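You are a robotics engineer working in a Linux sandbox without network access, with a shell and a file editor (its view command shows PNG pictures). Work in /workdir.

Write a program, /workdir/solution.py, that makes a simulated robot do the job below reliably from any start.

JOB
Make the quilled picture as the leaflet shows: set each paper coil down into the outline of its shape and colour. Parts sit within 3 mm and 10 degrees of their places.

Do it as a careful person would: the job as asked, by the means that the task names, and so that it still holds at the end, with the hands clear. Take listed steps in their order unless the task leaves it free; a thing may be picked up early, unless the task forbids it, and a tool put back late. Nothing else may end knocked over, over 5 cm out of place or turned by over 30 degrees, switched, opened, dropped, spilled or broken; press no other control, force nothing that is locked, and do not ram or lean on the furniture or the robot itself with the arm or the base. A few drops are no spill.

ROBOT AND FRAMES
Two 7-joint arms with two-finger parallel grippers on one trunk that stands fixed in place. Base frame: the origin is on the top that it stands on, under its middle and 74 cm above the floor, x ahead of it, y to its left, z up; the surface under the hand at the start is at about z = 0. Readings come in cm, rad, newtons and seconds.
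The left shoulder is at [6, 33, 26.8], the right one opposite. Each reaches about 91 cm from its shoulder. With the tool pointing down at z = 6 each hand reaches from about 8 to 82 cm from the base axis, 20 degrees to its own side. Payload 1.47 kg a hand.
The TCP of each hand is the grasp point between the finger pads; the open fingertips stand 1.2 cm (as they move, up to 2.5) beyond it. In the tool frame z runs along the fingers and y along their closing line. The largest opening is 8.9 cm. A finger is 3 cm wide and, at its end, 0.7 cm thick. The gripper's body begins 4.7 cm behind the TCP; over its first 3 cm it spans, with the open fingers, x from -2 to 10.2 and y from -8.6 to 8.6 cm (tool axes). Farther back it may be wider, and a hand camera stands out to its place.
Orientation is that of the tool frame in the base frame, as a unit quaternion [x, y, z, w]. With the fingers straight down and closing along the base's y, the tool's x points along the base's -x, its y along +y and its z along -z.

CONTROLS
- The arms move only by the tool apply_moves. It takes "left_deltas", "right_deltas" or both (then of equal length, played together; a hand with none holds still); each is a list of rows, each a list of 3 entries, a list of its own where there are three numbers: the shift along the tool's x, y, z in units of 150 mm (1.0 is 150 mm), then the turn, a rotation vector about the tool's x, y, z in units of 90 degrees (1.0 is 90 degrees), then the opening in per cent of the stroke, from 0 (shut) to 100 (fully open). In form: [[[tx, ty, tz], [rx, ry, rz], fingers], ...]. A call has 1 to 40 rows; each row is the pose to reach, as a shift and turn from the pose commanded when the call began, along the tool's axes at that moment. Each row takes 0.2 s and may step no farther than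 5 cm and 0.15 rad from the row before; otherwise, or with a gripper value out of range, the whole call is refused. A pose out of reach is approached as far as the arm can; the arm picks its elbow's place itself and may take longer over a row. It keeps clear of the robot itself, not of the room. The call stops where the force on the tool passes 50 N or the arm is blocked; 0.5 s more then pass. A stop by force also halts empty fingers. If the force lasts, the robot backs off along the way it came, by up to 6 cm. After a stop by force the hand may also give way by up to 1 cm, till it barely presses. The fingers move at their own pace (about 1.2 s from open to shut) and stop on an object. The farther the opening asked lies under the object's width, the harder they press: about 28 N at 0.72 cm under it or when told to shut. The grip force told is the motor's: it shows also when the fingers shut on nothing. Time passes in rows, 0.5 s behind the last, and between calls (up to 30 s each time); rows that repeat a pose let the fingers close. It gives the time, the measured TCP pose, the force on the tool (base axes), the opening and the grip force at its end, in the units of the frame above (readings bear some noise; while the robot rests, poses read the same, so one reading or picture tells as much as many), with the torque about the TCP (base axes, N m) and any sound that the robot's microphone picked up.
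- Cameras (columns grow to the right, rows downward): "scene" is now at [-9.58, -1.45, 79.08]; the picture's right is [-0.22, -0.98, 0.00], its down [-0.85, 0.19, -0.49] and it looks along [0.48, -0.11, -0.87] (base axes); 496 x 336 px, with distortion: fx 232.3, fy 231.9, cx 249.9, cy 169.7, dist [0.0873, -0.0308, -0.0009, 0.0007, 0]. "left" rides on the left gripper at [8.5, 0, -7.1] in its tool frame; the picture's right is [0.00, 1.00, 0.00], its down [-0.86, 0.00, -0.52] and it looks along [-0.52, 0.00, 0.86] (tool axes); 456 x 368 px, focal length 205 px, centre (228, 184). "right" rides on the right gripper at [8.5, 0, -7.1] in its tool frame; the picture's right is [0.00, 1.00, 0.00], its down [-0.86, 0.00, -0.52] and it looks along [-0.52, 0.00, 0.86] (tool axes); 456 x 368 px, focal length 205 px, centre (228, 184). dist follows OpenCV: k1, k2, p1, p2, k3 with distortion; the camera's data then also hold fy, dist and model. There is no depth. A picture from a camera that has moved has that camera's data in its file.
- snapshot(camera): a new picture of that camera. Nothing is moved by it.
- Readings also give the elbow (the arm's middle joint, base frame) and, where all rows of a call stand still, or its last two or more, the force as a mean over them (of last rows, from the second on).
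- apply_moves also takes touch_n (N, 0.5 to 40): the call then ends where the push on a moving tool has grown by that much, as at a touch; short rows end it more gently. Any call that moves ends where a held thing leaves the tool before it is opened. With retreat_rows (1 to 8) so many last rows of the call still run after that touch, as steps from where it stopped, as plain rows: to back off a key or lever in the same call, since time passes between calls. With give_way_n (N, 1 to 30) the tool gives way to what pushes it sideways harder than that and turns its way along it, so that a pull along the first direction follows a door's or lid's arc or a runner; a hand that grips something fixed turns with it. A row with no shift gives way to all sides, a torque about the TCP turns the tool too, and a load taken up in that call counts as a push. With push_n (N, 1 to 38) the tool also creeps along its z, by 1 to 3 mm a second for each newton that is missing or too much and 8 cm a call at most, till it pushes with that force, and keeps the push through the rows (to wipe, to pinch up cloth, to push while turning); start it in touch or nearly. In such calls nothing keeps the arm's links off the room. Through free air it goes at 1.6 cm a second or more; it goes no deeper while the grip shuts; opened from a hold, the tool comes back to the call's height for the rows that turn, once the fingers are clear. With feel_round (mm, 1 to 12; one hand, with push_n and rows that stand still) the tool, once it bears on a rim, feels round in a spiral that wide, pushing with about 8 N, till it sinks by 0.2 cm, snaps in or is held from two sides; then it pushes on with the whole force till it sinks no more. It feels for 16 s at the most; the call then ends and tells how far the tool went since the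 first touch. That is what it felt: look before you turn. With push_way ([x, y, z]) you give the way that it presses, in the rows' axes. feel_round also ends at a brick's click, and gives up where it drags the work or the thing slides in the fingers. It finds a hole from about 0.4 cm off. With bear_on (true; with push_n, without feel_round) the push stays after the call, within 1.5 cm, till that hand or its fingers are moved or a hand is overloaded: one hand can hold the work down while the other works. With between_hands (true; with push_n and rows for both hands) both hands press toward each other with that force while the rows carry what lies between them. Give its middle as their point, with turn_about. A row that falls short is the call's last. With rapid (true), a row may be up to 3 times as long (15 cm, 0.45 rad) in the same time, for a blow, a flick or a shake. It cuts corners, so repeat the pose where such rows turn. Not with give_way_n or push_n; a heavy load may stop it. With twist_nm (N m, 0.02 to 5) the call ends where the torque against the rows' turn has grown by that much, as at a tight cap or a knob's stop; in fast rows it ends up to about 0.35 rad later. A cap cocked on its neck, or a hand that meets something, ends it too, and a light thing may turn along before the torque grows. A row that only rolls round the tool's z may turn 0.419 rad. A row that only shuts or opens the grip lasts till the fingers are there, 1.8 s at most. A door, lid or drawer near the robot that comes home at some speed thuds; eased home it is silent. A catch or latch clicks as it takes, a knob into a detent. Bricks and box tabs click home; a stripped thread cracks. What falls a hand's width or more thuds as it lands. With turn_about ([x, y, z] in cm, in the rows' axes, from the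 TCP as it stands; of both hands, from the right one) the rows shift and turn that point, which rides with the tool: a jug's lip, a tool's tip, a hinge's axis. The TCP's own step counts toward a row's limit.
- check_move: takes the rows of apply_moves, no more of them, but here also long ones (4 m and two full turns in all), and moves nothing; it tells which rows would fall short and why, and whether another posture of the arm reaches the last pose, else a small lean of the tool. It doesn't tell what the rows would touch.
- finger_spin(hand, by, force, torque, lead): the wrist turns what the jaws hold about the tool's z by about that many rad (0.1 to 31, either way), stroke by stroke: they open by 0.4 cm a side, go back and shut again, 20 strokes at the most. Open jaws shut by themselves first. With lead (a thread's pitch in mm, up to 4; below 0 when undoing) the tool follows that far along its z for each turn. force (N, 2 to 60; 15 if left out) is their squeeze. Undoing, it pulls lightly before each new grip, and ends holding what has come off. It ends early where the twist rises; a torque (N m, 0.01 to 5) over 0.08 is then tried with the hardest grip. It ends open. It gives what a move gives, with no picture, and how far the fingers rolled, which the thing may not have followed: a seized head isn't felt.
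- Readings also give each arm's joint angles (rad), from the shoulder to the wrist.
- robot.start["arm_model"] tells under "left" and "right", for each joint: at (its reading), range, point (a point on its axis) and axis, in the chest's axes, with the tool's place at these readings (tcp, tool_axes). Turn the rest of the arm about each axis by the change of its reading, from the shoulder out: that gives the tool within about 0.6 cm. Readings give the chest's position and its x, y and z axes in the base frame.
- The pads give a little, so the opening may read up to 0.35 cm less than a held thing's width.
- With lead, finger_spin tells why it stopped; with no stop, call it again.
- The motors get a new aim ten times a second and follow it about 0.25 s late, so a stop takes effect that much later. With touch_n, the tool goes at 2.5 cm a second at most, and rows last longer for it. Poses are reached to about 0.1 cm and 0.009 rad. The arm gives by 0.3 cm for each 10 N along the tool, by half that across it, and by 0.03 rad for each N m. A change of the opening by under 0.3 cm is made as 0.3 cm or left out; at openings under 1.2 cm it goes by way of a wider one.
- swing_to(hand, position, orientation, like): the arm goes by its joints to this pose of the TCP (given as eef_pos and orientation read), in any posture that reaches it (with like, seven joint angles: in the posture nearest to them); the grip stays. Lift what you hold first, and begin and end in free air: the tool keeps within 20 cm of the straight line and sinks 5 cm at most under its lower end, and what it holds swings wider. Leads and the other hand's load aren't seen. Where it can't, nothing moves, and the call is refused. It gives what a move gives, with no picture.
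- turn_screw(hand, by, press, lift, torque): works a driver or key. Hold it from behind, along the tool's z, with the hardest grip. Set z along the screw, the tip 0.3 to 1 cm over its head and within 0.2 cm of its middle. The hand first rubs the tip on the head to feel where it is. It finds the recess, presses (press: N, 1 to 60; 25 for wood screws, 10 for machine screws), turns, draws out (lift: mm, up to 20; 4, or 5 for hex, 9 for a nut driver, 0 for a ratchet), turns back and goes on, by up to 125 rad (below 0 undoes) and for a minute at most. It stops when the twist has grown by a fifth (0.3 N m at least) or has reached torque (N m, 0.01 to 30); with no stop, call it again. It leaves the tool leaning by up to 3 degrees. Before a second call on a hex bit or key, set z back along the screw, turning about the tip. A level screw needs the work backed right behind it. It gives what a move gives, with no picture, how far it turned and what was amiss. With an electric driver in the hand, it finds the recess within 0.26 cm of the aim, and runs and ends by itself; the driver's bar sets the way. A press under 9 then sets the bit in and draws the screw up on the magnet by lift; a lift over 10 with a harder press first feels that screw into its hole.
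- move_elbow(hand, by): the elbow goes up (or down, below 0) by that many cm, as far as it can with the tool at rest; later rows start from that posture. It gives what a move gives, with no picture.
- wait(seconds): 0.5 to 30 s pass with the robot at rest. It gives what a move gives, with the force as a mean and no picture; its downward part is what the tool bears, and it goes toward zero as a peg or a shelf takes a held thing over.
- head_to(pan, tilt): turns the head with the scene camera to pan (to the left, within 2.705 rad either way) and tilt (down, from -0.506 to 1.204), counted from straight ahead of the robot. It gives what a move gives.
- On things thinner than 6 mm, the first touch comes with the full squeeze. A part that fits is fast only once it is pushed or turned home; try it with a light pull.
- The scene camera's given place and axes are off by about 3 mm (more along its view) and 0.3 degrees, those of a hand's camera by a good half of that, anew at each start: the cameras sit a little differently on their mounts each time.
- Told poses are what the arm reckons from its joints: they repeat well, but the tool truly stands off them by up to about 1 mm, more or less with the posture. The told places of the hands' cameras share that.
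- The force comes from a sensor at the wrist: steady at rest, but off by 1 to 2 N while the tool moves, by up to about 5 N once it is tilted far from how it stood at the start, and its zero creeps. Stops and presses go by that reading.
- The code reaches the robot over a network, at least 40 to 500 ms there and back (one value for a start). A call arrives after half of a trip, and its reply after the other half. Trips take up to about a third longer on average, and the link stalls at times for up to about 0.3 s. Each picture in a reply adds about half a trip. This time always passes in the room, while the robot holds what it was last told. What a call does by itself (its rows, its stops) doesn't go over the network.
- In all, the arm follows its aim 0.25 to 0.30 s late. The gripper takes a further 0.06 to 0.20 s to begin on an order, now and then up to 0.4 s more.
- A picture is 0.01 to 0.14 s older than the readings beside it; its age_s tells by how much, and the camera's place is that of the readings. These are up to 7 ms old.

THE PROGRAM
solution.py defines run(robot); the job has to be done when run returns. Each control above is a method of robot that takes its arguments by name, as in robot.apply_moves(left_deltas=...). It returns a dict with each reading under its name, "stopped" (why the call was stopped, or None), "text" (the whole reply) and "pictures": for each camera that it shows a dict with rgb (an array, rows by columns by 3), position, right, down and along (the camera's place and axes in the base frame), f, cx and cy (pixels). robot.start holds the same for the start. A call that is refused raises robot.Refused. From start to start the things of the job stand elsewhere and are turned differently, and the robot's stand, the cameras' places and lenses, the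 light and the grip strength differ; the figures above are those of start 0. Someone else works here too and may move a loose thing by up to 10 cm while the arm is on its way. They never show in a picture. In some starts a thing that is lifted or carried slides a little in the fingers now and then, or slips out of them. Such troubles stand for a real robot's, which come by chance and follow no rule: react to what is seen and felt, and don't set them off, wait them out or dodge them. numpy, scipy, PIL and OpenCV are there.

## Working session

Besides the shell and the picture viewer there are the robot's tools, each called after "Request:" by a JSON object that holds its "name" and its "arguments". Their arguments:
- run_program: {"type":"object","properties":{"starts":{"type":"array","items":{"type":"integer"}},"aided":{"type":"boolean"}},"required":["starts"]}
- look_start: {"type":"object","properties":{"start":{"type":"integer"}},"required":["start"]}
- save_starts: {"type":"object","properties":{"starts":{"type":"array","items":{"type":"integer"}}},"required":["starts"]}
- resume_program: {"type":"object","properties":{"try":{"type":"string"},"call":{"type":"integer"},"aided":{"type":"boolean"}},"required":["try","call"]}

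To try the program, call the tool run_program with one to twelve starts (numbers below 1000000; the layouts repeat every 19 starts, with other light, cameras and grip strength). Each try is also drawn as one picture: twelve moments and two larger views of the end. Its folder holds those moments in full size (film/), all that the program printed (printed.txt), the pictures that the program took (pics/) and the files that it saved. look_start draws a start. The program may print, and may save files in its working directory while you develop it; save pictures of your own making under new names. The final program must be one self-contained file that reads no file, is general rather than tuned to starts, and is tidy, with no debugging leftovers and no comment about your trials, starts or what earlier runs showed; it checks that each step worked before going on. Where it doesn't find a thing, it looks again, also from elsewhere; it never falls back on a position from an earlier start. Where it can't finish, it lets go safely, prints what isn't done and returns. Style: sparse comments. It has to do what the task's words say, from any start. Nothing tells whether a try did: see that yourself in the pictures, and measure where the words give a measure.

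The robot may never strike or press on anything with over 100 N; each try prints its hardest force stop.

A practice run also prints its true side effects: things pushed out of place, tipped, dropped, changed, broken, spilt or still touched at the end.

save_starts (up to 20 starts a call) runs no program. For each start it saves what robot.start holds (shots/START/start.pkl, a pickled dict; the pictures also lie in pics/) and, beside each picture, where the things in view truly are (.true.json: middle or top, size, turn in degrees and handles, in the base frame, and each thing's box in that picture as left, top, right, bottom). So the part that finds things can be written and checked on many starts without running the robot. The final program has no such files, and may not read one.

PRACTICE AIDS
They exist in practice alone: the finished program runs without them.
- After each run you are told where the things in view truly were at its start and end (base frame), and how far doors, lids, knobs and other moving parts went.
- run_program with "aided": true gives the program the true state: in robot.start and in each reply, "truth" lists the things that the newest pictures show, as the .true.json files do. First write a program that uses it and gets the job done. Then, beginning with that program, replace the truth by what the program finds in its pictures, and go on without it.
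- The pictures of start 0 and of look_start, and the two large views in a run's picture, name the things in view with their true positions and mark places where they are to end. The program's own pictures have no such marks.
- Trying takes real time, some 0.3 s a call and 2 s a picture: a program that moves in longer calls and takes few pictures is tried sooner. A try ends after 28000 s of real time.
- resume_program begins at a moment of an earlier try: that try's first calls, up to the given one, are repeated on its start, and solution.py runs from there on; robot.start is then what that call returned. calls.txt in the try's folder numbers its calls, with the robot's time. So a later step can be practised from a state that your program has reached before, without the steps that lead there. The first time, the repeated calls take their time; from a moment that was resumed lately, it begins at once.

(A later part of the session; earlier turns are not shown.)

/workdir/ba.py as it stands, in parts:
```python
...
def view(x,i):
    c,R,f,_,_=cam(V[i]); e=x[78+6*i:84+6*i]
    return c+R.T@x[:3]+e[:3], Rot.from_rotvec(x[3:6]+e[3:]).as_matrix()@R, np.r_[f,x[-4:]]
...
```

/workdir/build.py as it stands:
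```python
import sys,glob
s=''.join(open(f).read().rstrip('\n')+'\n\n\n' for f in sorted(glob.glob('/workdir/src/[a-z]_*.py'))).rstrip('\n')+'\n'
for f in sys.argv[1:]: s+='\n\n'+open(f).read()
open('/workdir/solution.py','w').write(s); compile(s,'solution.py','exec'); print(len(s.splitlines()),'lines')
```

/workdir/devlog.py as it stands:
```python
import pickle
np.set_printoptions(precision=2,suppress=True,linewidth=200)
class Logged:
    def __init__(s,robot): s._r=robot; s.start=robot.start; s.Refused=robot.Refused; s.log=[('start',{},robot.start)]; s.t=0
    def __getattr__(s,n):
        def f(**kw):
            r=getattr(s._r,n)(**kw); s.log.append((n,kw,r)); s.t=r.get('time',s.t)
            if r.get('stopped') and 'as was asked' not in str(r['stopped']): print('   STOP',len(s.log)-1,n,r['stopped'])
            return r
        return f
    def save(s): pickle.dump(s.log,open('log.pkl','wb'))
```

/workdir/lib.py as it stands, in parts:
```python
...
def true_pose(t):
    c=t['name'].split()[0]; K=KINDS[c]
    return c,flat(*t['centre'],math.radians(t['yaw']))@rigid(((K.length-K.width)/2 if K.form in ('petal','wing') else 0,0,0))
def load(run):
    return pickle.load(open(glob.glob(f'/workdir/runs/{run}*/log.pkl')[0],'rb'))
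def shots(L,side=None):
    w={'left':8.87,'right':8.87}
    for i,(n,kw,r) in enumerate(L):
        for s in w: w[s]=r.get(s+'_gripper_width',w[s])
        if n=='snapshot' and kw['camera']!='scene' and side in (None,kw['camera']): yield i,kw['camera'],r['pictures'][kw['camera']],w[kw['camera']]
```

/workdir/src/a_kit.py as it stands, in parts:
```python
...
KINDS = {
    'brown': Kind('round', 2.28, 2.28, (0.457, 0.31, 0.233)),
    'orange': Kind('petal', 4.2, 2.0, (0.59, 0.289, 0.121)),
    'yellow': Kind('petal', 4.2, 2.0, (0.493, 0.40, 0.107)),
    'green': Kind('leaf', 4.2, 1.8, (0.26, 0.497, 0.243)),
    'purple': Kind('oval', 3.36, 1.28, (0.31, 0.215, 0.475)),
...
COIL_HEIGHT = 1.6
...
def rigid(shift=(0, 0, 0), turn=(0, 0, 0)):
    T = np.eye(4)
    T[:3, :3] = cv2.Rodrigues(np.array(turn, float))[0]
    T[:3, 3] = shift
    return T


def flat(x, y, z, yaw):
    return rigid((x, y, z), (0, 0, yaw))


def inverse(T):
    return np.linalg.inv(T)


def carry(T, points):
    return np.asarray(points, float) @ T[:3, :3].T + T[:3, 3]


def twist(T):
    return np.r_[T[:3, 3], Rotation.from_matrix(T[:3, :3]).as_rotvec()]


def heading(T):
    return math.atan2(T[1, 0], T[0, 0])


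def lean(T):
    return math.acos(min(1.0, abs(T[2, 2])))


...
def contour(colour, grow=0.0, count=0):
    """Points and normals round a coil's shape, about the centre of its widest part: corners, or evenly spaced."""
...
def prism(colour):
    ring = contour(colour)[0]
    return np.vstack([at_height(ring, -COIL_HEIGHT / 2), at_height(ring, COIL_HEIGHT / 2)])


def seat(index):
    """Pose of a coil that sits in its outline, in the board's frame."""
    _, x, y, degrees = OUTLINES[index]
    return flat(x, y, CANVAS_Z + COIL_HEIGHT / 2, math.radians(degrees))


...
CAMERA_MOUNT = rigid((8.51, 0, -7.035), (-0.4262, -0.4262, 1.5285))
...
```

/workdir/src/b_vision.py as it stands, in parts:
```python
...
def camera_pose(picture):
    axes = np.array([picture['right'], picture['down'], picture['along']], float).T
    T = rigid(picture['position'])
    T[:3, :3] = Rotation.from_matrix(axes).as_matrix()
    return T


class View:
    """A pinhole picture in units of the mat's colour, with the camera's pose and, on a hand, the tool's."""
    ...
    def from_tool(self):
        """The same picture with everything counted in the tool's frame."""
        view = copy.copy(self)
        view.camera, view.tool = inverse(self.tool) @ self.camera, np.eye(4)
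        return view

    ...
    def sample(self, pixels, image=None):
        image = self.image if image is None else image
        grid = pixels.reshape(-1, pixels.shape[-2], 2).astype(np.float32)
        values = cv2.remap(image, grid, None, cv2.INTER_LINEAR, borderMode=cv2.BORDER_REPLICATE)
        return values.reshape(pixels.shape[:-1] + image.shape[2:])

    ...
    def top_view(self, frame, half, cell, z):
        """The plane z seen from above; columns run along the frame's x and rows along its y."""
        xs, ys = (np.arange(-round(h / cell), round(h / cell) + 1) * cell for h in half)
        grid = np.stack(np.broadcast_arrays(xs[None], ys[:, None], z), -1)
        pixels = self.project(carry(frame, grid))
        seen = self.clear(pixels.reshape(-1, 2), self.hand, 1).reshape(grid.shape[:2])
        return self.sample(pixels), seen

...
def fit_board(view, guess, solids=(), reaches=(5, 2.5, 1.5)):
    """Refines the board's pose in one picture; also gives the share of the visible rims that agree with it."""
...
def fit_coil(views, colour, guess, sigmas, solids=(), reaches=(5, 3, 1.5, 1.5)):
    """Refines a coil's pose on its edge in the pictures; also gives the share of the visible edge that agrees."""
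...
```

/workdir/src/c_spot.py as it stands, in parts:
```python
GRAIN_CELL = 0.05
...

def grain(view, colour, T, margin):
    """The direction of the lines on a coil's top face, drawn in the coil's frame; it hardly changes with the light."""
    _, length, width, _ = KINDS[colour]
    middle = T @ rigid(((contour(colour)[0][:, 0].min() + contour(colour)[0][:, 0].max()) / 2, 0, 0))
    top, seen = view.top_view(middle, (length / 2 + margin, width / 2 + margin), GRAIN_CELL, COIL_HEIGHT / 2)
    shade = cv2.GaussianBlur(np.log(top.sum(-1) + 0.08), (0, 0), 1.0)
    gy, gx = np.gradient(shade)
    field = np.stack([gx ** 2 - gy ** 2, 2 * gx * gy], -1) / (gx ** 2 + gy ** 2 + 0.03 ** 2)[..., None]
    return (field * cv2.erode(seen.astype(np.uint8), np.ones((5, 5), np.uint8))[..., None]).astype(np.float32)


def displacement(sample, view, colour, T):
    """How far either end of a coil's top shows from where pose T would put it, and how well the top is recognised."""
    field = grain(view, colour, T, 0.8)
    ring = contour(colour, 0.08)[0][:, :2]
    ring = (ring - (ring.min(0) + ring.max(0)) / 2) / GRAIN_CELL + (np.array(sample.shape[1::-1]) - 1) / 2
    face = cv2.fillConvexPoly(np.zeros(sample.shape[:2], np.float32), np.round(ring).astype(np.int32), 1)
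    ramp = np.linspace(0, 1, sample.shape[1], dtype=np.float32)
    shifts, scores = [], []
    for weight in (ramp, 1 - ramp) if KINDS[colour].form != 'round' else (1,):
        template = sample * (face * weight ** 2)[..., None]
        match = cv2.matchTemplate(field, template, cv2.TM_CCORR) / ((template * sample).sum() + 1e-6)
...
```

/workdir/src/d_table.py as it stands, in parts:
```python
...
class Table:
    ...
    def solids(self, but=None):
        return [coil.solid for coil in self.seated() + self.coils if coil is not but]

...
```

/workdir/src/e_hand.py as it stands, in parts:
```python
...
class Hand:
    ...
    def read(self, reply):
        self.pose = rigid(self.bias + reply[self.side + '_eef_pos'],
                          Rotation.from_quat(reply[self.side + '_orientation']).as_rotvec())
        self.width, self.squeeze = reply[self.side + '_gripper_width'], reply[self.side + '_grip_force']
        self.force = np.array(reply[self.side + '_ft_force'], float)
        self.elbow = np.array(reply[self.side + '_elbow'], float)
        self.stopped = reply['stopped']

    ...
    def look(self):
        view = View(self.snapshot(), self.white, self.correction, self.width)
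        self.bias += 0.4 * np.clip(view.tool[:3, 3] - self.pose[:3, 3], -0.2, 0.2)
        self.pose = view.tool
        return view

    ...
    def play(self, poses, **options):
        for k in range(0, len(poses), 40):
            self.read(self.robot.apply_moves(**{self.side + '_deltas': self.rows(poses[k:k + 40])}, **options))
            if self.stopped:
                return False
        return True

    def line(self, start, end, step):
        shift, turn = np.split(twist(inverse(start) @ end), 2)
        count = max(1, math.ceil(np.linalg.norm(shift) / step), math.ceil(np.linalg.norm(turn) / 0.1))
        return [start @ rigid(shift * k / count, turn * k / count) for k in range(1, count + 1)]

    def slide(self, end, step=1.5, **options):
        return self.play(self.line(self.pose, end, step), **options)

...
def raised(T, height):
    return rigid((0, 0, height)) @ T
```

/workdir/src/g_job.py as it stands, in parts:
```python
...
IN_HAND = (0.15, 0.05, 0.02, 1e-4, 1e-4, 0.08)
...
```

View /workdir/runs/008_start4/film.png

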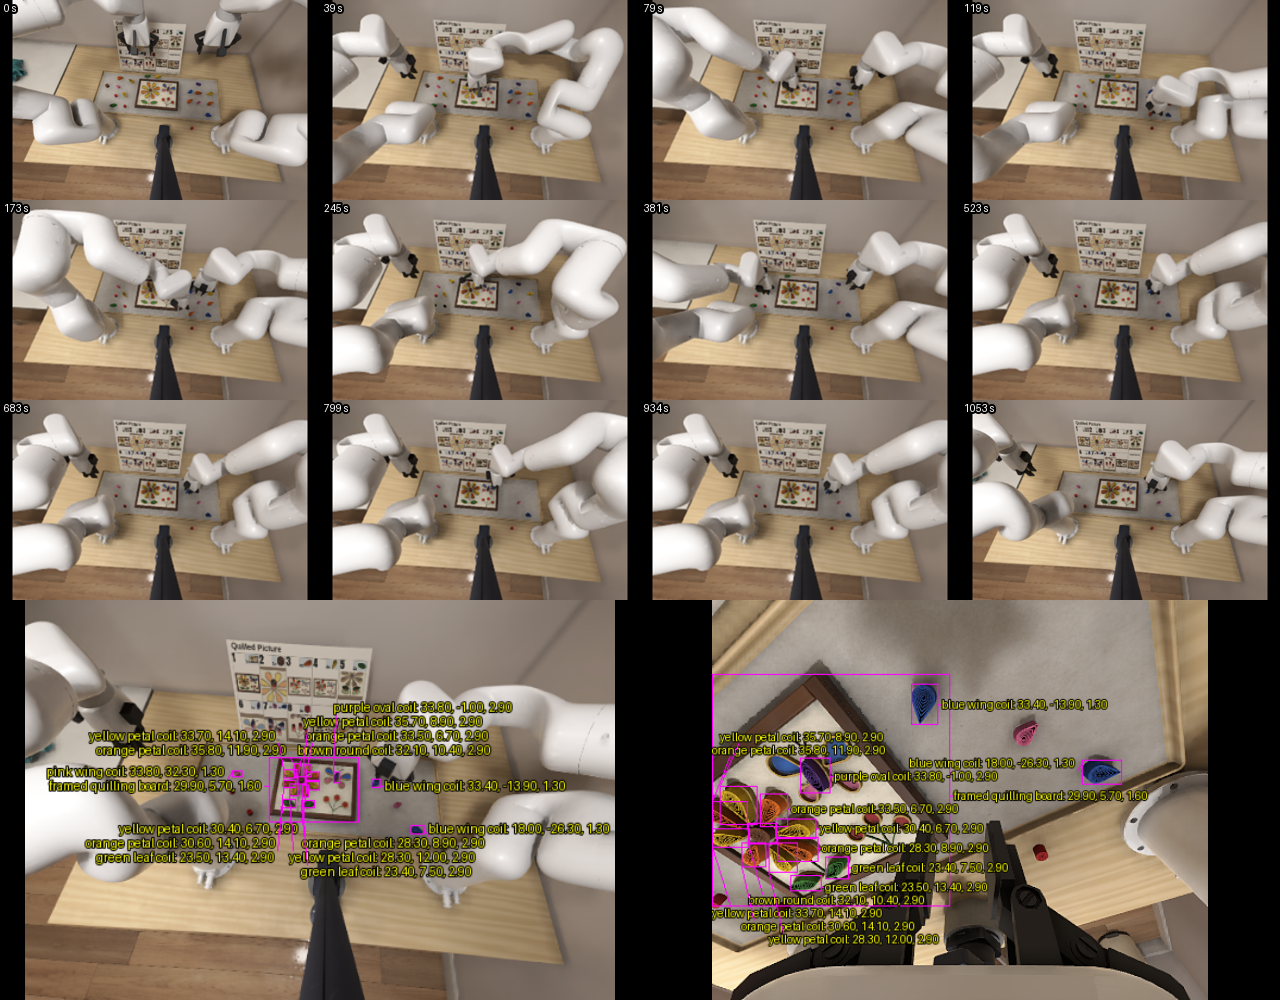

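```bash
cd /workdir && cat > t20.py <<'E'
from lib import *
for run in sys.argv[1:]:
    L=load(run); cal=pickle.load(open(glob.glob(f'runs/{run}*/cal.pkl')[0],'rb'))
    prev={}; n=0; known=[]; held=None
    F={'left':0,'right':0}
    for i,s,p,w in shots(L):
        for k in range(i,0,-1):
            if s+'_grip_force' in L[k][2]: f=L[k][2][s+'_grip_force']; break
        tool=camera_pose(p)@inverse(CAMERA_MOUNT)
        ts=L[i][2].get('truth',[])
        b=[t for t in ts if 'board' in t['name']]
        if b and b[0]['centre']!=prev.get('b'): print(i,'board',b[0]['centre'],b[0]['yaw']); prev['b']=b[0]['centre']
        if f>5:
            for t in ts:
                if 'coil' in t['name'] and np.linalg.norm(np.array(t['centre'])-carry(tool,np.array([0,0,2.5])))<2:
                    c,T=true_pose(t); h=(inverse(tool)@T)[:3,3]
                    if s in prev:
                        n+=1
                        if np.abs(h-prev[s]).max()>0.17 or t['tilt']>2: print(i,c,'moved in hand',h-prev[s],t['tilt'])
                    prev[s]=h
        else: prev.pop(s,None)
    print(run,n,'carries')
    for s in ('left','right'):
        print(s,' '.join(f"{r[s+'_joint angles'][2]:.1f}" for nme,kw,r in L if s+'_deltas' in kw and nme=='apply_moves' and len(kw[s+'_deltas'])>4 and 'touch_n' not in kw)[:900])
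E
python3 t20.py 008_start3 008_start4 007_start3
```

```text
4 board [34.5, 6.0, 1.6] -90.0
240 orange moved in hand [0.359 0.001 0.026] 4
242 orange moved in hand [-0.027 -0.069  0.052] 3
290 orange moved in hand [0.413 0.096 0.038] 3
292 orange moved in hand [-0.029 -0.045 -0.023] 4
317 orange moved in hand [ 0.244 -0.051  0.048] 2
373 yellow moved in hand [ 0.054  0.17  -0.021] 0
412 yellow moved in hand [0.374 0.096 0.002] 2
475 green moved in hand [-0.11  -0.113 -0.009] 3
498 purple moved in hand [-0.03   0.235  0.001] 0
744 blue moved in hand [0.171 0.05  0.045] 0
008_start3 67 carries
left -0.3 -0.2 -0.2 -0.1 -0.4 -0.5 -0.4 -0.1 -0.3 -0.0 -0.0 -0.0 -0.2 -0.2 0.0 -0.2 0.1 -0.0 -0.3 -0.2 -0.3 -0.3 -0.1 0.1 0.4 0.6 0.3 0.3 0.3 0.2 0.1 0.3 0.6 0.2 0.4 0.5 0.1 -0.1
right 0.3 0.8 1.1 1.3 1.5 2.4 2.5 2.5 2.6 2.5 2.5 2.5 2.5 2.4 2.6 2.5 2.5 2.6 2.5 2.5 2.6 2.5 2.4 2.6 2.5 2.5 2.6 2.5 2.4 2.6 2.5 2.6 2.5 2.5 2.6 2.6 2.5 2.6 2.5 2.5 2.6 2.5 2.4 2.6 2.5 2.5 2.6 2.5 2.4 2.6 2.5 2.5 2.4 2.6 2.5 2.5 2.6 2.5 2.4 2.6 2.5 2.5 2.5 2.5 2.6 2.2 2.6 2.3 2.0 2.2 2.7 2.4 2.4 2.5 2.1 2.7 2.4 1.9 2.6 2.6 2.6 2.7 2.6 2.5 2.4 2.6 2.5 2.5 2.5 2.4 2.4 2.5 2.4 2.3 2.4 2.3 2.6 2.5 2.5 2.6 2.5 2.4 2.5 2.4 2.5 2.4 2.3 2.4 2.3 2.3 2.3 2.2 2.2 2.5 2.4 2.4 2.3 2.3 2.3 2.2 2.5 2.4 2.4 2.3 2.3 2.4 2.3 2.2 2.5 2.4 2.4 2.4 2.3 2.3 2.1 2.0 2.3 1.9 1.0 0.7 0.6 0.7 0.7 0.1 0.1 0.1 0.1 0.2 0.1 0.2 0.1
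5 board [29.9, 5.7, 1.6] -91.0
77 orange moved in hand [ 0.221 -0.017 -0.011] 0
114 board [29.9, 5.6, 1.6] -91.0
123 orange moved in hand [0.127 0.077 0.053] 5
134 orange moved in hand [-0.061  0.234  0.016] 0
139 board [29.9, 5.7, 1.6] -91.0
180 board [29.9, 5.6, 1.6] -91.0
204 board [29.9, 5.7, 1.6] -91.0
222 board [29.9, 5.6, 1.6] -91.0
266 green moved in hand [ 0.015  0.029 -0.04 ] 11
333 board [29.9, 5.7, 1.6] -91.0
350 blue moved in hand [-0.175 -0.049 -0.028] 0
352 blue moved in hand [ 0.17   0.034 -0.013] 0
008_start4 70 carries
left -0.3 -0.2 0.0 0.1 -0.3 -0.5 -0.3 -0.1 -0.2 0.0 -0.2 0.3 0.1 0.1 0.2 0.5 0.8 0.6 1.1 0.4 0.1 0.4 0.3 0.3 0.4 0.3 0.3 0.4 0.2 0.3 -0.0 0.3 0.5 0.3 -0.0
right 0.5 1.0 1.3 1.4 1.5 2.5 2.5 2.7 2.7 2.4 2.7 2.5 2.5 2.5 2.6 2.7 2.7 2.6 2.6 2.4 2.2 2.6 2.7 2.6 2.6 2.6 2.5 2.8 2.8 2.5 2.7 2.4 2.5 2.5 2.5 2.4 2.3 2.4 2.3 2.3 2.3 2.3 2.2 2.2 2.2 2.2 2.3 2.3 2.3 2.3 2.2 2.2 2.2 2.2 2.1 2.4 2.4 2.4 2.4 2.3 2.3 2.3 2.2 2.2 2.2 2.1 2.1 2.1 2.3 2.3 2.3 2.2 2.2 2.1 2.2 2.1 2.4 2.3 2.3 2.3 2.3 2.2 2.2 2.2 2.2 2.1 2.1 2.1 2.4 2.3 2.3 2.3 2.2 2.2 2.2 2.2 2.1 2.6 2.6 2.6 2.6 2.6 2.6 2.6 2.6 2.6Traceback (most recent call last):
  File "/workdir/t20.py", line 3, in <module>
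    L=load(run); cal=pickle.load(open(glob.glob(f'runs/{run}*/cal.pkl')[0],'rb'))
                                      ~~~~~~~~~~~~~~~~~~~~~~~~~~~~~~~~~^^^
IndexError: list index out of range
```

```bash
cd /workdir && cat > t21.py <<'E'
from lib import *
D=[]
for run in sys.argv[1:]:
    L=load(run); cal=pickle.load(open(glob.glob(f'runs/{run}*/cal.pkl')[0],'rb'))
    prev={}; last={}
    for i,s,p,w in shots(L):
        for k in range(i,0,-1):
            if s+'_grip_force' in L[k][2]: f=L[k][2][s+'_grip_force']; break
        v=View(p,*cal[s],w)
        ts=L[i][2].get('truth',[])
        if f>5:
            t=[t for t in ts if 'coil' in t['name'] and np.linalg.norm(np.array(t['centre'])-carry(v.tool,np.array([0,0,2.5])))<2]
            if t: c,T=true_pose(t[0]); h=inverse(v.tool)@T; tilt=t[0]['tilt']
            else: c,h,tilt='red',None,0
            if s not in prev:
                if lean(v.tool)>0.03: prev[s]=None; continue
                g=h if h is not None else rigid((0,0,v.tool[2,3]-1.3),(np.pi,0,0))
                g=g.copy(); g[2,3]=v.tool[2,3]-1.3
                pose,ag=fit_coil([v.from_tool()],c,g,IN_HAND,reaches=(3,1.5,1.5))
                prev[s]=(i,c,pose,h,p,w) if ag>0.45 else None
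                if ag<=.45: print(i,c,ag)
            elif prev[s]:
                j,c,pose,h0,p0,w0=prev[s]
                D.append(dict(run=run,i=i,j=j,c=c,pose=pose,d=None if h is None or h0 is None else (h-h0)[:3,3],tilt=tilt,p0=p0,p=p,w0=w0,w=w,cal=cal[s]))
        else: prev.pop(s,None)
pickle.dump(D,open('slid.pkl','wb')); print(len(D))
E
python3 t21.py 008_start3 008_start4
cat > t22.py <<'E'
from lib import *
D=pickle.load(open('slid.pkl','rb'))
def relief(view,colour,T,margin,s1=0.9,s2=3.0,eps=0.03):
    _, length, width, _ = KINDS[colour]
    middle = T @ rigid(((contour(colour)[0][:, 0].min() + contour(colour)[0][:, 0].max()) / 2, 0, 0))
    top, seen = view.top_view(middle, (length / 2 + margin, width / 2 + margin), GRAIN_CELL, COIL_HEIGHT / 2)
    shade=np.log(top.sum(-1)+0.08)
    d=cv2.GaussianBlur(shade,(0,0),s1)-cv2.GaussianBlur(shade,(0,0),s2)
    return (d/np.sqrt(cv2.GaussianBlur(d*d,(0,0),4)+eps**2)).astype(np.float32)
def ncc(sample,field,colour,grow):
    ring = contour(colour, grow)[0][:, :2]
    ring = (ring - (ring.min(0) + ring.max(0)) / 2) / GRAIN_CELL + (np.array(sample.shape[1::-1]) - 1) / 2
    face = cv2.fillConvexPoly(np.zeros(sample.shape[:2], np.float32), np.round(ring).astype(np.int32), 1)
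    if sample.ndim==2: sample,field=sample[...,None],field[...,None]
    t=sample*face[...,None]
    m=cv2.matchTemplate(field,t,cv2.TM_CCORR)/np.sqrt((t*t).sum()*cv2.matchTemplate((field**2).sum(-1),face,cv2.TM_CCORR)+1e-6)
    return m
V=[(View(d['p0'],*d['cal'],d['w0']).from_tool(),View(d['p'],*d['cal'],d['w']).from_tool()) for d in D]
def ev(name,feat,grow):
    out=[]
    for d,(a,b) in zip(D,V):
        m=ncc(feat(a,d['c'],d['pose'],0.2),feat(b,d['c'],d['pose'],0.9),d['c'],grow)
        n=m.shape[0]//2; yy,xx=np.mgrid[-n:n+1,-n:n+1]; r=np.hypot(xx,yy)
        z=m[r<=1.01].max(); o=m[r>=2.5].max(); k=np.unravel_index(m.argmax(),m.shape)
        out.append((z,o,(k[1]-n)*.05,(k[0]-n)*.05))
    out=np.array(out); sl=np.array([d['d'] is not None and abs(d['d'][0])>0.3 for d in D])
    ok=out[~sl]; print(name,'zero pct',np.percentile(ok[:,0],[0,2,10,50]),'margin',np.percentile(ok[:,0]-ok[:,1],[0,2,10,50]),'slid',out[sl].round(2).tolist()[:4])
    return out,sl
for g in(-0.1,0.0):
    ev(f'grain {g}',grain,g)
    for s1,s2,eps in((0.9,3,0.03),(0.7,2,0.02),(1.2,3,0.02),(1.5,4,0.02),(0.9,3,0.01)):
        out,sl=ev(f'relief {g} {s1} {s2} {eps}',lambda *a:relief(*a,s1,s2,eps),g)
out,sl=ev('r',lambda *a:relief(*a,0.7,2,0.02),-0.1)
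for k in np.argsort(out[:,0]-out[:,1])[:24]: d=D[k]; print(d['run'],d['j'],d['i'],d['c'],d['d'],d['tilt'],out[k])
E
python3 t22.py
```

```text
522 red 0.0
534 red 0.0
546 red 0.0
558 red 0.0
571 red 0.0
583 red 0.0
595 red 0.0
607 red 0.0
619 red 0.0
631 red 0.0
644 red 0.0
656 red 0.0
668 red 0.0
681 red 0.0
693 red 0.0
705 red 0.0
718 red 0.0
730 red 0.0
141
grain -0.1 zero pct [-0.03   0.166  0.265  0.479] margin [-0.188 -0.133  0.076  0.178] slid [[0.23, 0.38, -0.45, -0.05], [0.3, 0.35, -0.4, 0.0], [0.26, 0.39, -0.4, 0.05], [0.32, 0.43, -0.4, 0.05]]
relief -0.1 0.9 3 0.03 zero pct [-0.018  0.165  0.441  0.667] margin [-0.678 -0.17   0.103  0.355] slid [[0.08, 0.56, -0.45, -0.05], [0.16, 0.65, -0.4, 0.0], [0.11, 0.65, -0.4, 0.0], [0.13, 0.68, -0.4, 0.05]]
relief -0.1 0.7 2 0.02 zero pct [0.003 0.317 0.52  0.737] margin [-0.69  -0.058  0.223  0.448] slid [[0.08, 0.59, -0.45, -0.05], [0.13, 0.64, -0.4, 0.0], [0.13, 0.68, -0.4, 0.0], [0.11, 0.68, -0.4, 0.05]]
relief -0.1 1.2 3 0.02 zero pct [-0.019  0.122  0.413  0.637] margin [-0.649 -0.227  0.061  0.31 ] slid [[0.08, 0.53, -0.45, -0.05], [0.17, 0.64, -0.4, 0.0], [0.1, 0.63, -0.4, 0.0], [0.13, 0.67, -0.4, 0.05]]
relief -0.1 1.5 4 0.02 zero pct [-0.058  0.106  0.344  0.549] margin [-0.529 -0.348 -0.081  0.166] slid [[0.05, 0.43, -0.45, -0.05], [0.28, 0.62, -0.4, 0.0], [0.08, 0.53, -0.4, 0.0], [0.21, 0.6, -0.4, 0.05]]
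relief -0.1 0.9 3 0.01 zero pct [-0.017  0.16   0.434  0.662] margin [-0.672 -0.174  0.098  0.353] slid [[0.08, 0.55, -0.45, -0.05], [0.15, 0.65, -0.4, 0.0], [0.11, 0.65, -0.4, 0.0], [0.13, 0.68, -0.4, 0.05]]
grain 0.0 zero pct [0.019 0.206 0.268 0.478] margin [-0.205 -0.118  0.077  0.171] slid [[0.27, 0.37, -0.45, 0.0], [0.29, 0.38, -0.4, 0.0], [0.28, 0.39, -0.4, 0.05], [0.3, 0.45, -0.4, 0.05]]
relief 0.0 0.9 3 0.03 zero pct [0.005 0.229 0.471 0.661] margin [-0.624 -0.042  0.091  0.352] slid [[0.06, 0.54, -0.45, -0.05], [0.12, 0.6, -0.4, 0.0], [0.08, 0.64, -0.4, 0.0], [0.09, 0.62, -0.4, 0.05]]
relief 0.0 0.7 2 0.02 zero pct [0.029 0.328 0.53  0.709] margin [-0.636 -0.001  0.199  0.439] slid [[0.07, 0.56, -0.45, -0.05], [0.1, 0.6, -0.4, 0.0], [0.11, 0.66, -0.4, 0.0], [0.1, 0.62, -0.4, 0.05]]
relief 0.0 1.2 3 0.02 zero pct [0.002 0.208 0.448 0.632] margin [-0.599 -0.073  0.064  0.311] slid [[0.06, 0.53, -0.45, -0.05], [0.14, 0.59, -0.4, 0.0], [0.07, 0.62, -0.4, 0.0], [0.09, 0.6, -0.4, 0.05]]
relief 0.0 1.5 4 0.02 zero pct [0.044 0.159 0.377 0.579] margin [-0.488 -0.186 -0.035  0.186] slid [[0.03, 0.44, -0.45, -0.05], [0.24, 0.56, -0.4, 0.0], [0.06, 0.52, -0.4, 0.0], [0.15, 0.53, -0.4, 0.05]]
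relief 0.0 0.9 3 0.01 zero pct [0.008 0.225 0.464 0.646] margin [-0.617 -0.041  0.088  0.35 ] slid [[0.06, 0.54, -0.45, -0.05], [0.12, 0.6, -0.4, 0.0], [0.09, 0.63, -0.4, 0.0], [0.1, 0.61, -0.4, 0.05]]
r zero pct [0.003 0.317 0.52  0.737] margin [-0.69  -0.058  0.223  0.448] slid [[0.08, 0.59, -0.45, -0.05], [0.13, 0.64, -0.4, 0.0], [0.13, 0.68, -0.4, 0.0], [0.11, 0.68, -0.4, 0.05]]
008_start3 410 414 yellow [0.287 0.054 0.075] 2 [ 0.003  0.693 -0.35   0.   ]
008_start3 410 412 yellow [0.374 0.096 0.002] 2 [ 0.01   0.678 -0.35   0.   ]
008_start3 313 317 orange [ 0.27  -0.006  0.054] 2 [ 0.096  0.737 -0.35   0.   ]
008_start3 288 292 orange [0.384 0.051 0.016] 4 [ 0.111  0.682 -0.4    0.05 ]
008_start3 288 290 orange [0.413 0.096 0.038] 3 [ 0.131  0.684 -0.4    0.   ]
008_start3 238 242 orange [ 0.332 -0.068  0.078] 3 [ 0.126  0.64  -0.4    0.   ]
008_start3 238 240 orange [0.359 0.001 0.026] 4 [ 0.081  0.59  -0.45  -0.05 ]
008_start3 792 797 red None 0 [ 0.2    0.302 -0.15  -0.7  ]
008_start3 98 100 orange [ 0.087 -0.032 -0.033] 0 [ 0.368  0.406 -0.05  -0.05 ]
008_start3 98 102 orange [ 0.088 -0.071  0.035] 0 [ 0.529  0.442 -0.05  -0.05 ]
008_start3 792 794 red None 0 [0.414 0.273 0.    0.   ]
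008_start4 373 375 blue [-0.156  0.043  0.023] 1 [0.512 0.319 0.    0.   ]
008_start4 471 473 blue [-0.105  0.062 -0.014] 0 [0.512 0.318 0.    0.   ]
008_start4 360 362 blue [-0.156 -0.009  0.021] 0 [0.519 0.322 0.    0.   ]
008_start3 843 845 red None 0 [0.465 0.262 0.    0.   ]
008_start4 422 424 blue [-0.093  0.039  0.007] 0 [0.562 0.348 0.    0.   ]
008_start4 312 314 blue [-0.103  0.086 -0.019] 0 [0.507 0.293 0.    0.   ]
008_start4 544 546 blue [-0.055  0.043 -0.052] 1 [0.563 0.344 0.    0.   ]
008_start4 520 522 blue [-0.158  0.048  0.005] 1 [0.515 0.292 0.    0.   ]
008_start4 348 350 blue [-0.175 -0.049 -0.028] 0 [0.53  0.306 0.    0.   ]
008_start3 843 847 red None 0 [0.484 0.249 0.    0.   ]
008_start4 410 412 blue [-0.079  0.017 -0.003] 1 [0.531 0.291 0.    0.   ]
008_start3 742 744 blue [0.171 0.05  0.045] 0 [0.454 0.208 0.    0.   ]
008_start4 385 387 blue [-0.122  0.103  0.046] 0 [0.522 0.271 0.    0.   ]
```

```bash
cd /workdir && sed -i "s/else: c,h,tilt='red',None,0/else: c,h,tilt=('red' if w>1.65 else 'pink'),None,0/; s/g=h if h is not None else rigid((0,0,v.tool\[2,3\]-1.3),(np.pi,0,0))/g=h if h is not None else rigid((0,0,v.tool[2,3]-1.3),(np.pi,0,0))/" t21.py && python3 t21.py 008_start3 008_start4 && python3 - <<'E'
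import re
s=open('/workdir/t22.py').read()
s=s[:s.index('for g in(-0.1')]+'''
for g in(-0.1,0.0):
    for s1,s2,eps in((0.7,2,0.02),(0.5,1.5,0.02),(0.5,1.0,0.01),(0.7,1.2,0.01),(0.9,1.4,0.01)):
        out,sl=ev(f'relief {g} {s1} {s2} {eps}',lambda *a:relief(*a,s1,s2,eps),g)
out,sl=ev('r',lambda *a:relief(*a,0.7,1.2,0.01),-0.05)
for k in np.argsort(out[:,0]-out[:,1])[:20]: d=D[k]; print(d['run'],d['j'],d['i'],d['c'],d['d'],d['tilt'],out[k])
'''
open('/workdir/t22.py','w').write(s)
E
python3 t22.py
cat > t23.py <<'E'
from lib import *
for run in sys.argv[1:]:
    L=load(run); known=[]
    for i,(n,kw,r) in enumerate(L):
        if not r.get('truth') or n not in('start','snapshot'): continue
        for t in r['truth']:
            c=np.array(t['centre'])
            if 'coil' not in t['name'] or c[2]>1.5: continue
            if not any(k[0]==t['name'] and np.linalg.norm(k[1]-c)<0.3 for k in known):
                near=min(np.linalg.norm(c[:2]-camera_pose(p)[:2,3]-0) for p in r['pictures'].values())
                tools=[camera_pose(p)@inverse(CAMERA_MOUNT) for p in r['pictures'].values()]
                d=min(np.linalg.norm(c[:2]-T[:2,3]) for T in tools)
                if i>30 and d>2: print(run,i,t['name'],c,t['yaw'],round(d,1))
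                known.append((t['name'],c))
E
python3 t23.py 008_start3 008_start4
```

```text
522 pink 0.225
534 pink 0.0
546 pink 0.1951219512195122
558 pink 0.15
571 pink 0.14634146341463414
583 pink 0.23076923076923078
595 pink 0.15
607 pink 0.125
619 pink 0.10256410256410256
631 pink 0.14634146341463414
644 pink 0.14634146341463414
656 pink 0.15384615384615385
668 pink 0.225
681 pink 0.15
693 pink 0.10256410256410256
705 pink 0.125
718 pink 0.12195121951219512
730 pink 0.2564102564102564
141
relief -0.1 0.7 2 0.02 zero pct [0.003 0.317 0.52  0.737] margin [-0.69  -0.058  0.223  0.448] slid [[0.08, 0.59, -0.45, -0.05], [0.13, 0.64, -0.4, 0.0], [0.13, 0.68, -0.4, 0.0], [0.11, 0.68, -0.4, 0.05]]
relief -0.1 0.5 1.5 0.02 zero pct [0.04  0.32  0.581 0.77 ] margin [-0.649  0.052  0.304  0.467] slid [[0.09, 0.58, -0.45, -0.05], [0.14, 0.61, -0.4, 0.0], [0.16, 0.67, -0.4, 0.0], [0.13, 0.65, -0.4, 0.05]]
relief -0.1 0.5 1.0 0.01 zero pct [0.064 0.359 0.615 0.786] margin [-0.607  0.074  0.362  0.473] slid [[0.09, 0.55, -0.45, -0.05], [0.15, 0.58, -0.4, 0.0], [0.19, 0.65, -0.4, 0.0], [0.15, 0.6, -0.4, 0.0]]
relief -0.1 0.7 1.2 0.01 zero pct [0.049 0.318 0.586 0.772] margin [-0.645  0.057  0.308  0.456] slid [[0.09, 0.58, -0.45, -0.05], [0.14, 0.61, -0.4, 0.0], [0.16, 0.67, -0.4, 0.0], [0.13, 0.65, -0.4, 0.05]]
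relief -0.1 0.9 1.4 0.01 zero pct [0.024 0.32  0.543 0.757] margin [-0.674 -0.025  0.259  0.456] slid [[0.08, 0.6, -0.45, -0.05], [0.13, 0.63, -0.4, 0.0], [0.14, 0.69, -0.4, 0.0], [0.11, 0.67, -0.4, 0.05]]
relief 0.0 0.7 2 0.02 zero pct [0.029 0.328 0.53  0.709] margin [-0.636 -0.001  0.199  0.439] slid [[0.07, 0.56, -0.45, -0.05], [0.1, 0.6, -0.4, 0.0], [0.11, 0.66, -0.4, 0.0], [0.1, 0.62, -0.4, 0.05]]
relief 0.0 0.5 1.5 0.02 zero pct [0.064 0.321 0.575 0.742] margin [-0.596  0.083  0.28   0.464] slid [[0.07, 0.54, -0.4, 0.0], [0.12, 0.58, -0.4, 0.0], [0.14, 0.64, -0.4, 0.0], [0.12, 0.6, -0.4, 0.05]]
relief 0.0 0.5 1.0 0.01 zero pct [0.084 0.343 0.611 0.75 ] margin [-0.555  0.082  0.323  0.471] slid [[0.08, 0.52, -0.4, 0.0], [0.13, 0.54, -0.4, 0.0], [0.17, 0.62, -0.4, 0.0], [0.15, 0.57, -0.4, 0.0]]
relief 0.0 0.7 1.2 0.01 zero pct [0.073 0.323 0.578 0.744] margin [-0.592  0.085  0.281  0.46 ] slid [[0.07, 0.54, -0.4, 0.0], [0.12, 0.58, -0.4, 0.0], [0.14, 0.64, -0.4, 0.0], [0.13, 0.6, -0.4, 0.05]]
relief 0.0 0.9 1.4 0.01 zero pct [0.048 0.32  0.552 0.73 ] margin [-0.622  0.032  0.233  0.453] slid [[0.07, 0.56, -0.45, -0.05], [0.11, 0.59, -0.4, 0.0], [0.12, 0.66, -0.4, 0.0], [0.1, 0.62, -0.4, 0.05]]
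r zero pct [0.046 0.313 0.577 0.755] margin [-0.63   0.053  0.276  0.46 ] slid [[0.08, 0.57, -0.45, -0.05], [0.12, 0.6, -0.4, 0.0], [0.14, 0.66, -0.4, 0.0], [0.12, 0.63, -0.4, 0.05]]
008_start3 410 414 yellow [0.287 0.054 0.075] 2 [ 0.046  0.676 -0.35   0.   ]
008_start3 410 412 yellow [0.374 0.096 0.002] 2 [ 0.028  0.658 -0.35   0.   ]
008_start3 313 317 orange [ 0.27  -0.006  0.054] 2 [ 0.097  0.705 -0.35   0.   ]
008_start3 288 290 orange [0.413 0.096 0.038] 3 [ 0.142  0.659 -0.4    0.   ]
008_start3 288 292 orange [0.384 0.051 0.016] 4 [ 0.118  0.627 -0.4    0.05 ]
008_start3 238 240 orange [0.359 0.001 0.026] 4 [ 0.077  0.566 -0.45  -0.05 ]
008_start3 238 242 orange [ 0.332 -0.068  0.078] 3 [ 0.125  0.6   -0.4    0.   ]
008_start3 98 100 orange [ 0.087 -0.032 -0.033] 0 [ 0.322  0.31  -0.05  -0.05 ]
008_start3 792 797 red None 0 [0.291 0.22  0.    0.   ]
008_start3 98 102 orange [ 0.088 -0.071  0.035] 0 [ 0.458  0.286 -0.05  -0.05 ]
008_start3 742 744 blue [0.171 0.05  0.045] 0 [0.468 0.26  0.    0.   ]
008_start3 766 768 blue [ 0.07   0.01  -0.017] 1 [0.544 0.303 0.    0.   ]
008_start4 312 314 blue [-0.103  0.086 -0.019] 0 [0.559 0.31  0.    0.   ]
008_start3 843 847 red None 0 [0.493 0.239 0.    0.   ]
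008_start3 843 845 red None 0 [0.511 0.256 0.    0.   ]
008_start3 792 794 red None 0 [0.458 0.197 0.    0.   ]
008_start4 360 362 blue [-0.156 -0.009  0.021] 0 [0.575 0.303 0.    0.   ]
008_start4 422 424 blue [-0.093  0.039  0.007] 0 [0.607 0.334 0.    0.   ]
008_start4 373 375 blue [-0.156  0.043  0.023] 1 [0.579 0.305 0.    0.   ]
008_start3 754 756 blue [-0.026  0.021  0.02 ] 0 [0.617 0.338 0.    0.   ]
008_start3 453 green leaf coil [31.8 24.8  1.3] 89.0 4.5
008_start3 455 green leaf coil [29.1 23.5  1.3] 85.0 3.4
008_start4 66 orange petal coil [ 18.9 -16.2   1.3] 126.0 7.2
```

```bash
cd /workdir && ls -la --time-style=full-iso runs/007_start3 runs/008_start3 runs/008_start4 | cut -c30-120; ls -la --time-style=full-iso solution.py; cat t12.py; grep -n "truth\|wall" explore5.py | head
```

```text
 4096 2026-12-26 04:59:16.477218821 +0000 .
 4096 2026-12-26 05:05:43.829235159 +0000 ..
 2598 1970-01-01 00:00:00.000000000 +0000 calls.txt
 4096 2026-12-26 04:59:16.381218817 +0000 film
54211 1970-01-01 00:00:00.000000000 +0000 film.png
11179 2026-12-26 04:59:04.797218328 +0000 log.pkl
 4096 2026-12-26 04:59:04.759723871 +0000 pics
 8302 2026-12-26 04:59:04.801218328 +0000 printed.txt
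56546 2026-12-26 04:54:29.625716510 +0000 solution.py



  4096 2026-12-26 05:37:37.461315873 +0000 .
  4096 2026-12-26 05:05:43.829235159 +0000 ..
   899 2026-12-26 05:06:40.009263890 +0000 cal.pkl
 19928 1970-01-01 00:00:00.000000000 +0000 calls.txt
  4096 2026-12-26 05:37:37.381315869 +0000 film
492529 1970-01-01 00:00:00.000000000 +0000 film.png
196670 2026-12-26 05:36:39.805313441 +0000 log.pkl
 20480 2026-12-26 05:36:36.840533533 +0000 pics
 19361 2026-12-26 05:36:39.813313441 +0000 printed.txt
 67426 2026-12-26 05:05:43.700769345 +0000 solution.py



  4096 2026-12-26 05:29:03.065795739 +0000 .
  4096 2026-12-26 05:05:43.829235159 +0000 ..
   899 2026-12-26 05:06:42.917237230 +0000 cal.pkl
 14012 1970-01-01 00:00:00.000000000 +0000 calls.txt
  4096 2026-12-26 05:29:03.005294174 +0000 film
510734 1970-01-01 00:00:00.000000000 +0000 film.png
867095 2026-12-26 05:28:19.741292349 +0000 log.pkl
 20480 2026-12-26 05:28:14.740048483 +0000 pics
 22178 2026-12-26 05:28:19.745292349 +0000 printed.txt
 67426 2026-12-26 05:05:43.835879082 +0000 solution.py
-rw-r--r-- 1 agent agent 67426 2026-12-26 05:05:12.038465959 +0000 solution.py
from lib import *
import time
S=pickle.load(open('scene19.pkl','rb'))
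class R: pass
for s in range(19):
    st=pickle.load(open(f'shots/{s}/start.pkl','rb')); b,w,tr=S[s]; tb=truth(s)[0]; b=flat(tb['centre'][0],tb['centre'][1],0,math.radians(tb['yaw']))
    T=Table(b,tr); T.coils=[Coil(*true_pose(t)) for t in truth(s)[1:]]
    r=R(); r.start=st; H=[Hand(r,x,T) for x in ('left','right')]; t0=time.time(); out=[]
    for step in LEAFLET_STEPS:
        while (cs:=[c for c in T.coils if c.colour in step]):
            P=Planner(T); g,direct=P.grasp(cs,H)
            if g is None: out.append('NONE '+str([(c.colour,c.pose[:2,3]) for c in cs])); [T.coils.remove(c) for c in cs]; break
            T.coils.remove(g.coil)
            note=f"{g.coil.colour}:{g.hand.side[0]} c{g.cost:.1f} w{g.width:.1f}+{g.opening-g.width:.1f} x{g.hold[0,3]:.1f} z{g.hold[2,3]:.1f} yaw{math.degrees(wrap(heading(g.hold))):.0f} lean{math.degrees(lean(g.tool)):.0f} turn{math.degrees(g.hand.turn(g.tool)):.0f}"
            if direct:
                t=P.target(g.hand,g.coil.colour,g.hold,g.width,g.tool); T.filled.add(t.outline); g.hand.pose=raised(b@t.rest@inverse(g.hold),3)
                if g.cost>2.4 or t.cost>6: out.append(note+f' t{t.cost:.1f}')
            else: out.append('RELAY '+note); T.filled.add(T.empty_outlines(g.coil.colour)[0])
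    print(s,round(time.time()-t0,1),' | '.join(out))
```

```bash
cd /workdir && cp -r src src_v1 && python3 - <<'E'
s=open('src/c_spot.py').read()
s=s[:s.index('def grain(')]+'''def grain(view, colour, T, margin):
    """The fine lines on a coil's top face, drawn in the coil's frame and evened out against the light."""
    _, length, width, _ = KINDS[colour]
    middle = T @ rigid((contour(colour)[0][:, 0].max() - length / 2, 0, 0))
    top, _ = view.top_view(middle, (length / 2 + margin, width / 2 + margin), GRAIN_CELL, COIL_HEIGHT / 2)
    shade = np.log(top.sum(-1) + 0.08)
    lines = cv2.GaussianBlur(shade, (0, 0), 0.55) - cv2.GaussianBlur(shade, (0, 0), 1.1)
    return (lines / np.sqrt(cv2.GaussianBlur(lines ** 2, (0, 0), 4) + 0.01 ** 2)).astype(np.float32)


def displacement(before, after, colour, T):
    """How far a coil's top shows shifted from one picture to the next, and how well it is recognised there."""
    sample, field = grain(before, colour, T, 0.0), grain(after, colour, T, 0.8)
    ring = contour(colour, -0.05)[0][:, :2]
    ring = (ring - (ring.min(0) + ring.max(0)) / 2) / GRAIN_CELL + (np.array(sample.shape[::-1]) - 1) / 2
    face = cv2.fillConvexPoly(np.zeros_like(sample), np.round(ring).astype(np.int32), 1)
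    energy = cv2.matchTemplate(field ** 2, face, cv2.TM_CCORR) * (sample ** 2 * face).sum()
    match = cv2.matchTemplate(field, sample * face, cv2.TM_CCORR) / np.sqrt(np.maximum(energy, 1e-6))
    _, score, _, place = cv2.minMaxLoc(match)
    return GRAIN_CELL * (np.array(place) - (np.array(match.shape[::-1]) - 1) / 2), score
'''
open('src/c_spot.py','w').write(s)
E
cat > t24.py <<'E'
from lib import *
D=pickle.load(open('slid.pkl','rb')); o=[]
for d in D:
    a,b=View(d['p0'],*d['cal'],d['w0']).from_tool(),View(d['p'],*d['cal'],d['w']).from_tool()
    sh,sc=displacement(a,b,d['c'],d['pose']); o.append(sc)
    if np.abs(sh).max()>0 or sc<0.5: print(d['run'],d['j'],d['i'],d['c'],d['d'],sh,round(sc,2))
print(np.percentile(o,[0,5,50]))
cal=pickle.load(open('runs/008_start3/cal.pkl','rb')); print(cal['left'][0].tolist(),twist(cal['left'][1]).tolist(),twist(cal['table'][0]),twist(cal['table'][1]))
print([ (d['j'],twist(d['pose']).tolist()) for d in D if d['j']==47][:1])
E
python3 t24.py
```

```text
008_start3 98 100 orange [ 0.087 -0.032 -0.033] [-0.05 -0.05] 0.43
008_start3 98 102 orange [ 0.088 -0.071  0.035] [-0.05 -0.05] 0.48
008_start3 238 240 orange [0.359 0.001 0.026] [-0.45 -0.05] 0.57
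008_start3 238 242 orange [ 0.332 -0.068  0.078] [-0.4  0. ] 0.57
008_start3 288 290 orange [0.413 0.096 0.038] [-0.4  0. ] 0.65
008_start3 288 292 orange [0.384 0.051 0.016] [-0.4   0.05] 0.59
008_start3 313 317 orange [ 0.27  -0.006  0.054] [-0.35  0.  ] 0.69
008_start3 410 412 yellow [0.374 0.096 0.002] [-0.35  0.  ] 0.63
008_start3 410 414 yellow [0.287 0.054 0.075] [-0.35  0.  ] 0.65
008_start3 792 794 red None [0. 0.] 0.47
008_start3 792 797 red None [0. 0.] 0.38
008_start3 843 847 red None [0. 0.] 0.49
[0.381 0.537 0.764]
[191.35433970099666, 191.05293744716823, 194.98610175202157] [0.03030351410332328, -0.021081900011281473, -0.4201490250644685, -0.0013713623052327673, 0.0010301179396592292, 0.0005839536990097292] [34.497  6.113  0.    -0.    -0.    -1.574] [34.401  5.481  0.     0.     0.    -0.001]
[(47, [-0.00325260990204973, 0.005939817593114169, 2.500971949568425, 3.137950747981723, -0.0222545524572978, -0.009682960660722228])]
```

```bash
cd /workdir && cat > exp2.py <<'E'
def run(robot):
    robot=Logged(robot)
    table=Table(flat(34.497,6.113,0,-1.574),flat(34.401,5.481,0,0)); table.filled={0}
    hand=Hand(robot,'left',table); hand.white=np.array([191.35,191.05,194.99]); hand.correction=rigid((0.0303,-0.02108,-0.42015),(-0.001371,0.00103,0.000584))
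    hand.opening=1.6
    hold=rigid((0.02,0.0,2.5),(3.138,-0.022,-0.0097))
    for _ in range(3): first=hand.look()
    board,ag=fit_board(first,table.board,table.solids()+[carry(first.tool@hold,prism('orange'))])
    rest=board@seat(3); rest=flat(*rest[:3,3],heading(rest))
    def tru():
        r=robot.log[-1][2]; t=min([t for t in r['truth'] if 'orange' in t['name']],key=lambda t:np.hypot(t['centre'][0]-40.2,t['centre'][1]-12.3))
        return t['centre'],t['yaw'],t['tilt'],[t['centre'] for t in r['truth'] if 'board' in t['name']]
    for dx,dy in ((0,0),(0.12,0),(0.2,0),(0,0.15),(0,-0.22),(0.2,0.2),(0.3,0),(0,0.3),(-0.12,0),(-0.18,0),(-0.25,0)):
        goal=rest@rigid((dx,dy,0))@inverse(hold)
        hand.slide(raised(goal,2.4),0.6); before=hand.look().from_tool(); t0=robot.t
        hand.play(hand.line(hand.pose,raised(goal,1.0),0.5),touch_n=5)
        start=raised(goal,0.8)
        hand.play([raised(goal,1.0),start]+hand.line(start,raised(goal,-0.15),0.12),touch_n=4)
        print('offset',dx,dy,'down',(inverse(rest)@hand.pose@hold)[:3,3],hand.force,robot.t-t0)
        if hand.pose[2,3]-goal[2,3]>0.22:
            hand.play([hand.pose]*2,push_n=5,feel_round=3)
            print('   felt',(inverse(rest)@hand.pose@hold)[:3,3],hand.force,robot.t-t0,robot.log[-1][2]['text'].split('\n')[-3:])
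        v=hand.look().from_tool()
        print('   moved',displacement(before,v,'orange',hold),displacement(first.from_tool(),v,'orange',hold),tru())
        hand.slide(raised(hand.pose,1.5),0.5)
    robot.save()
E
python3 build.py devlog.py exp2.py
```

```text
1405 lines
```

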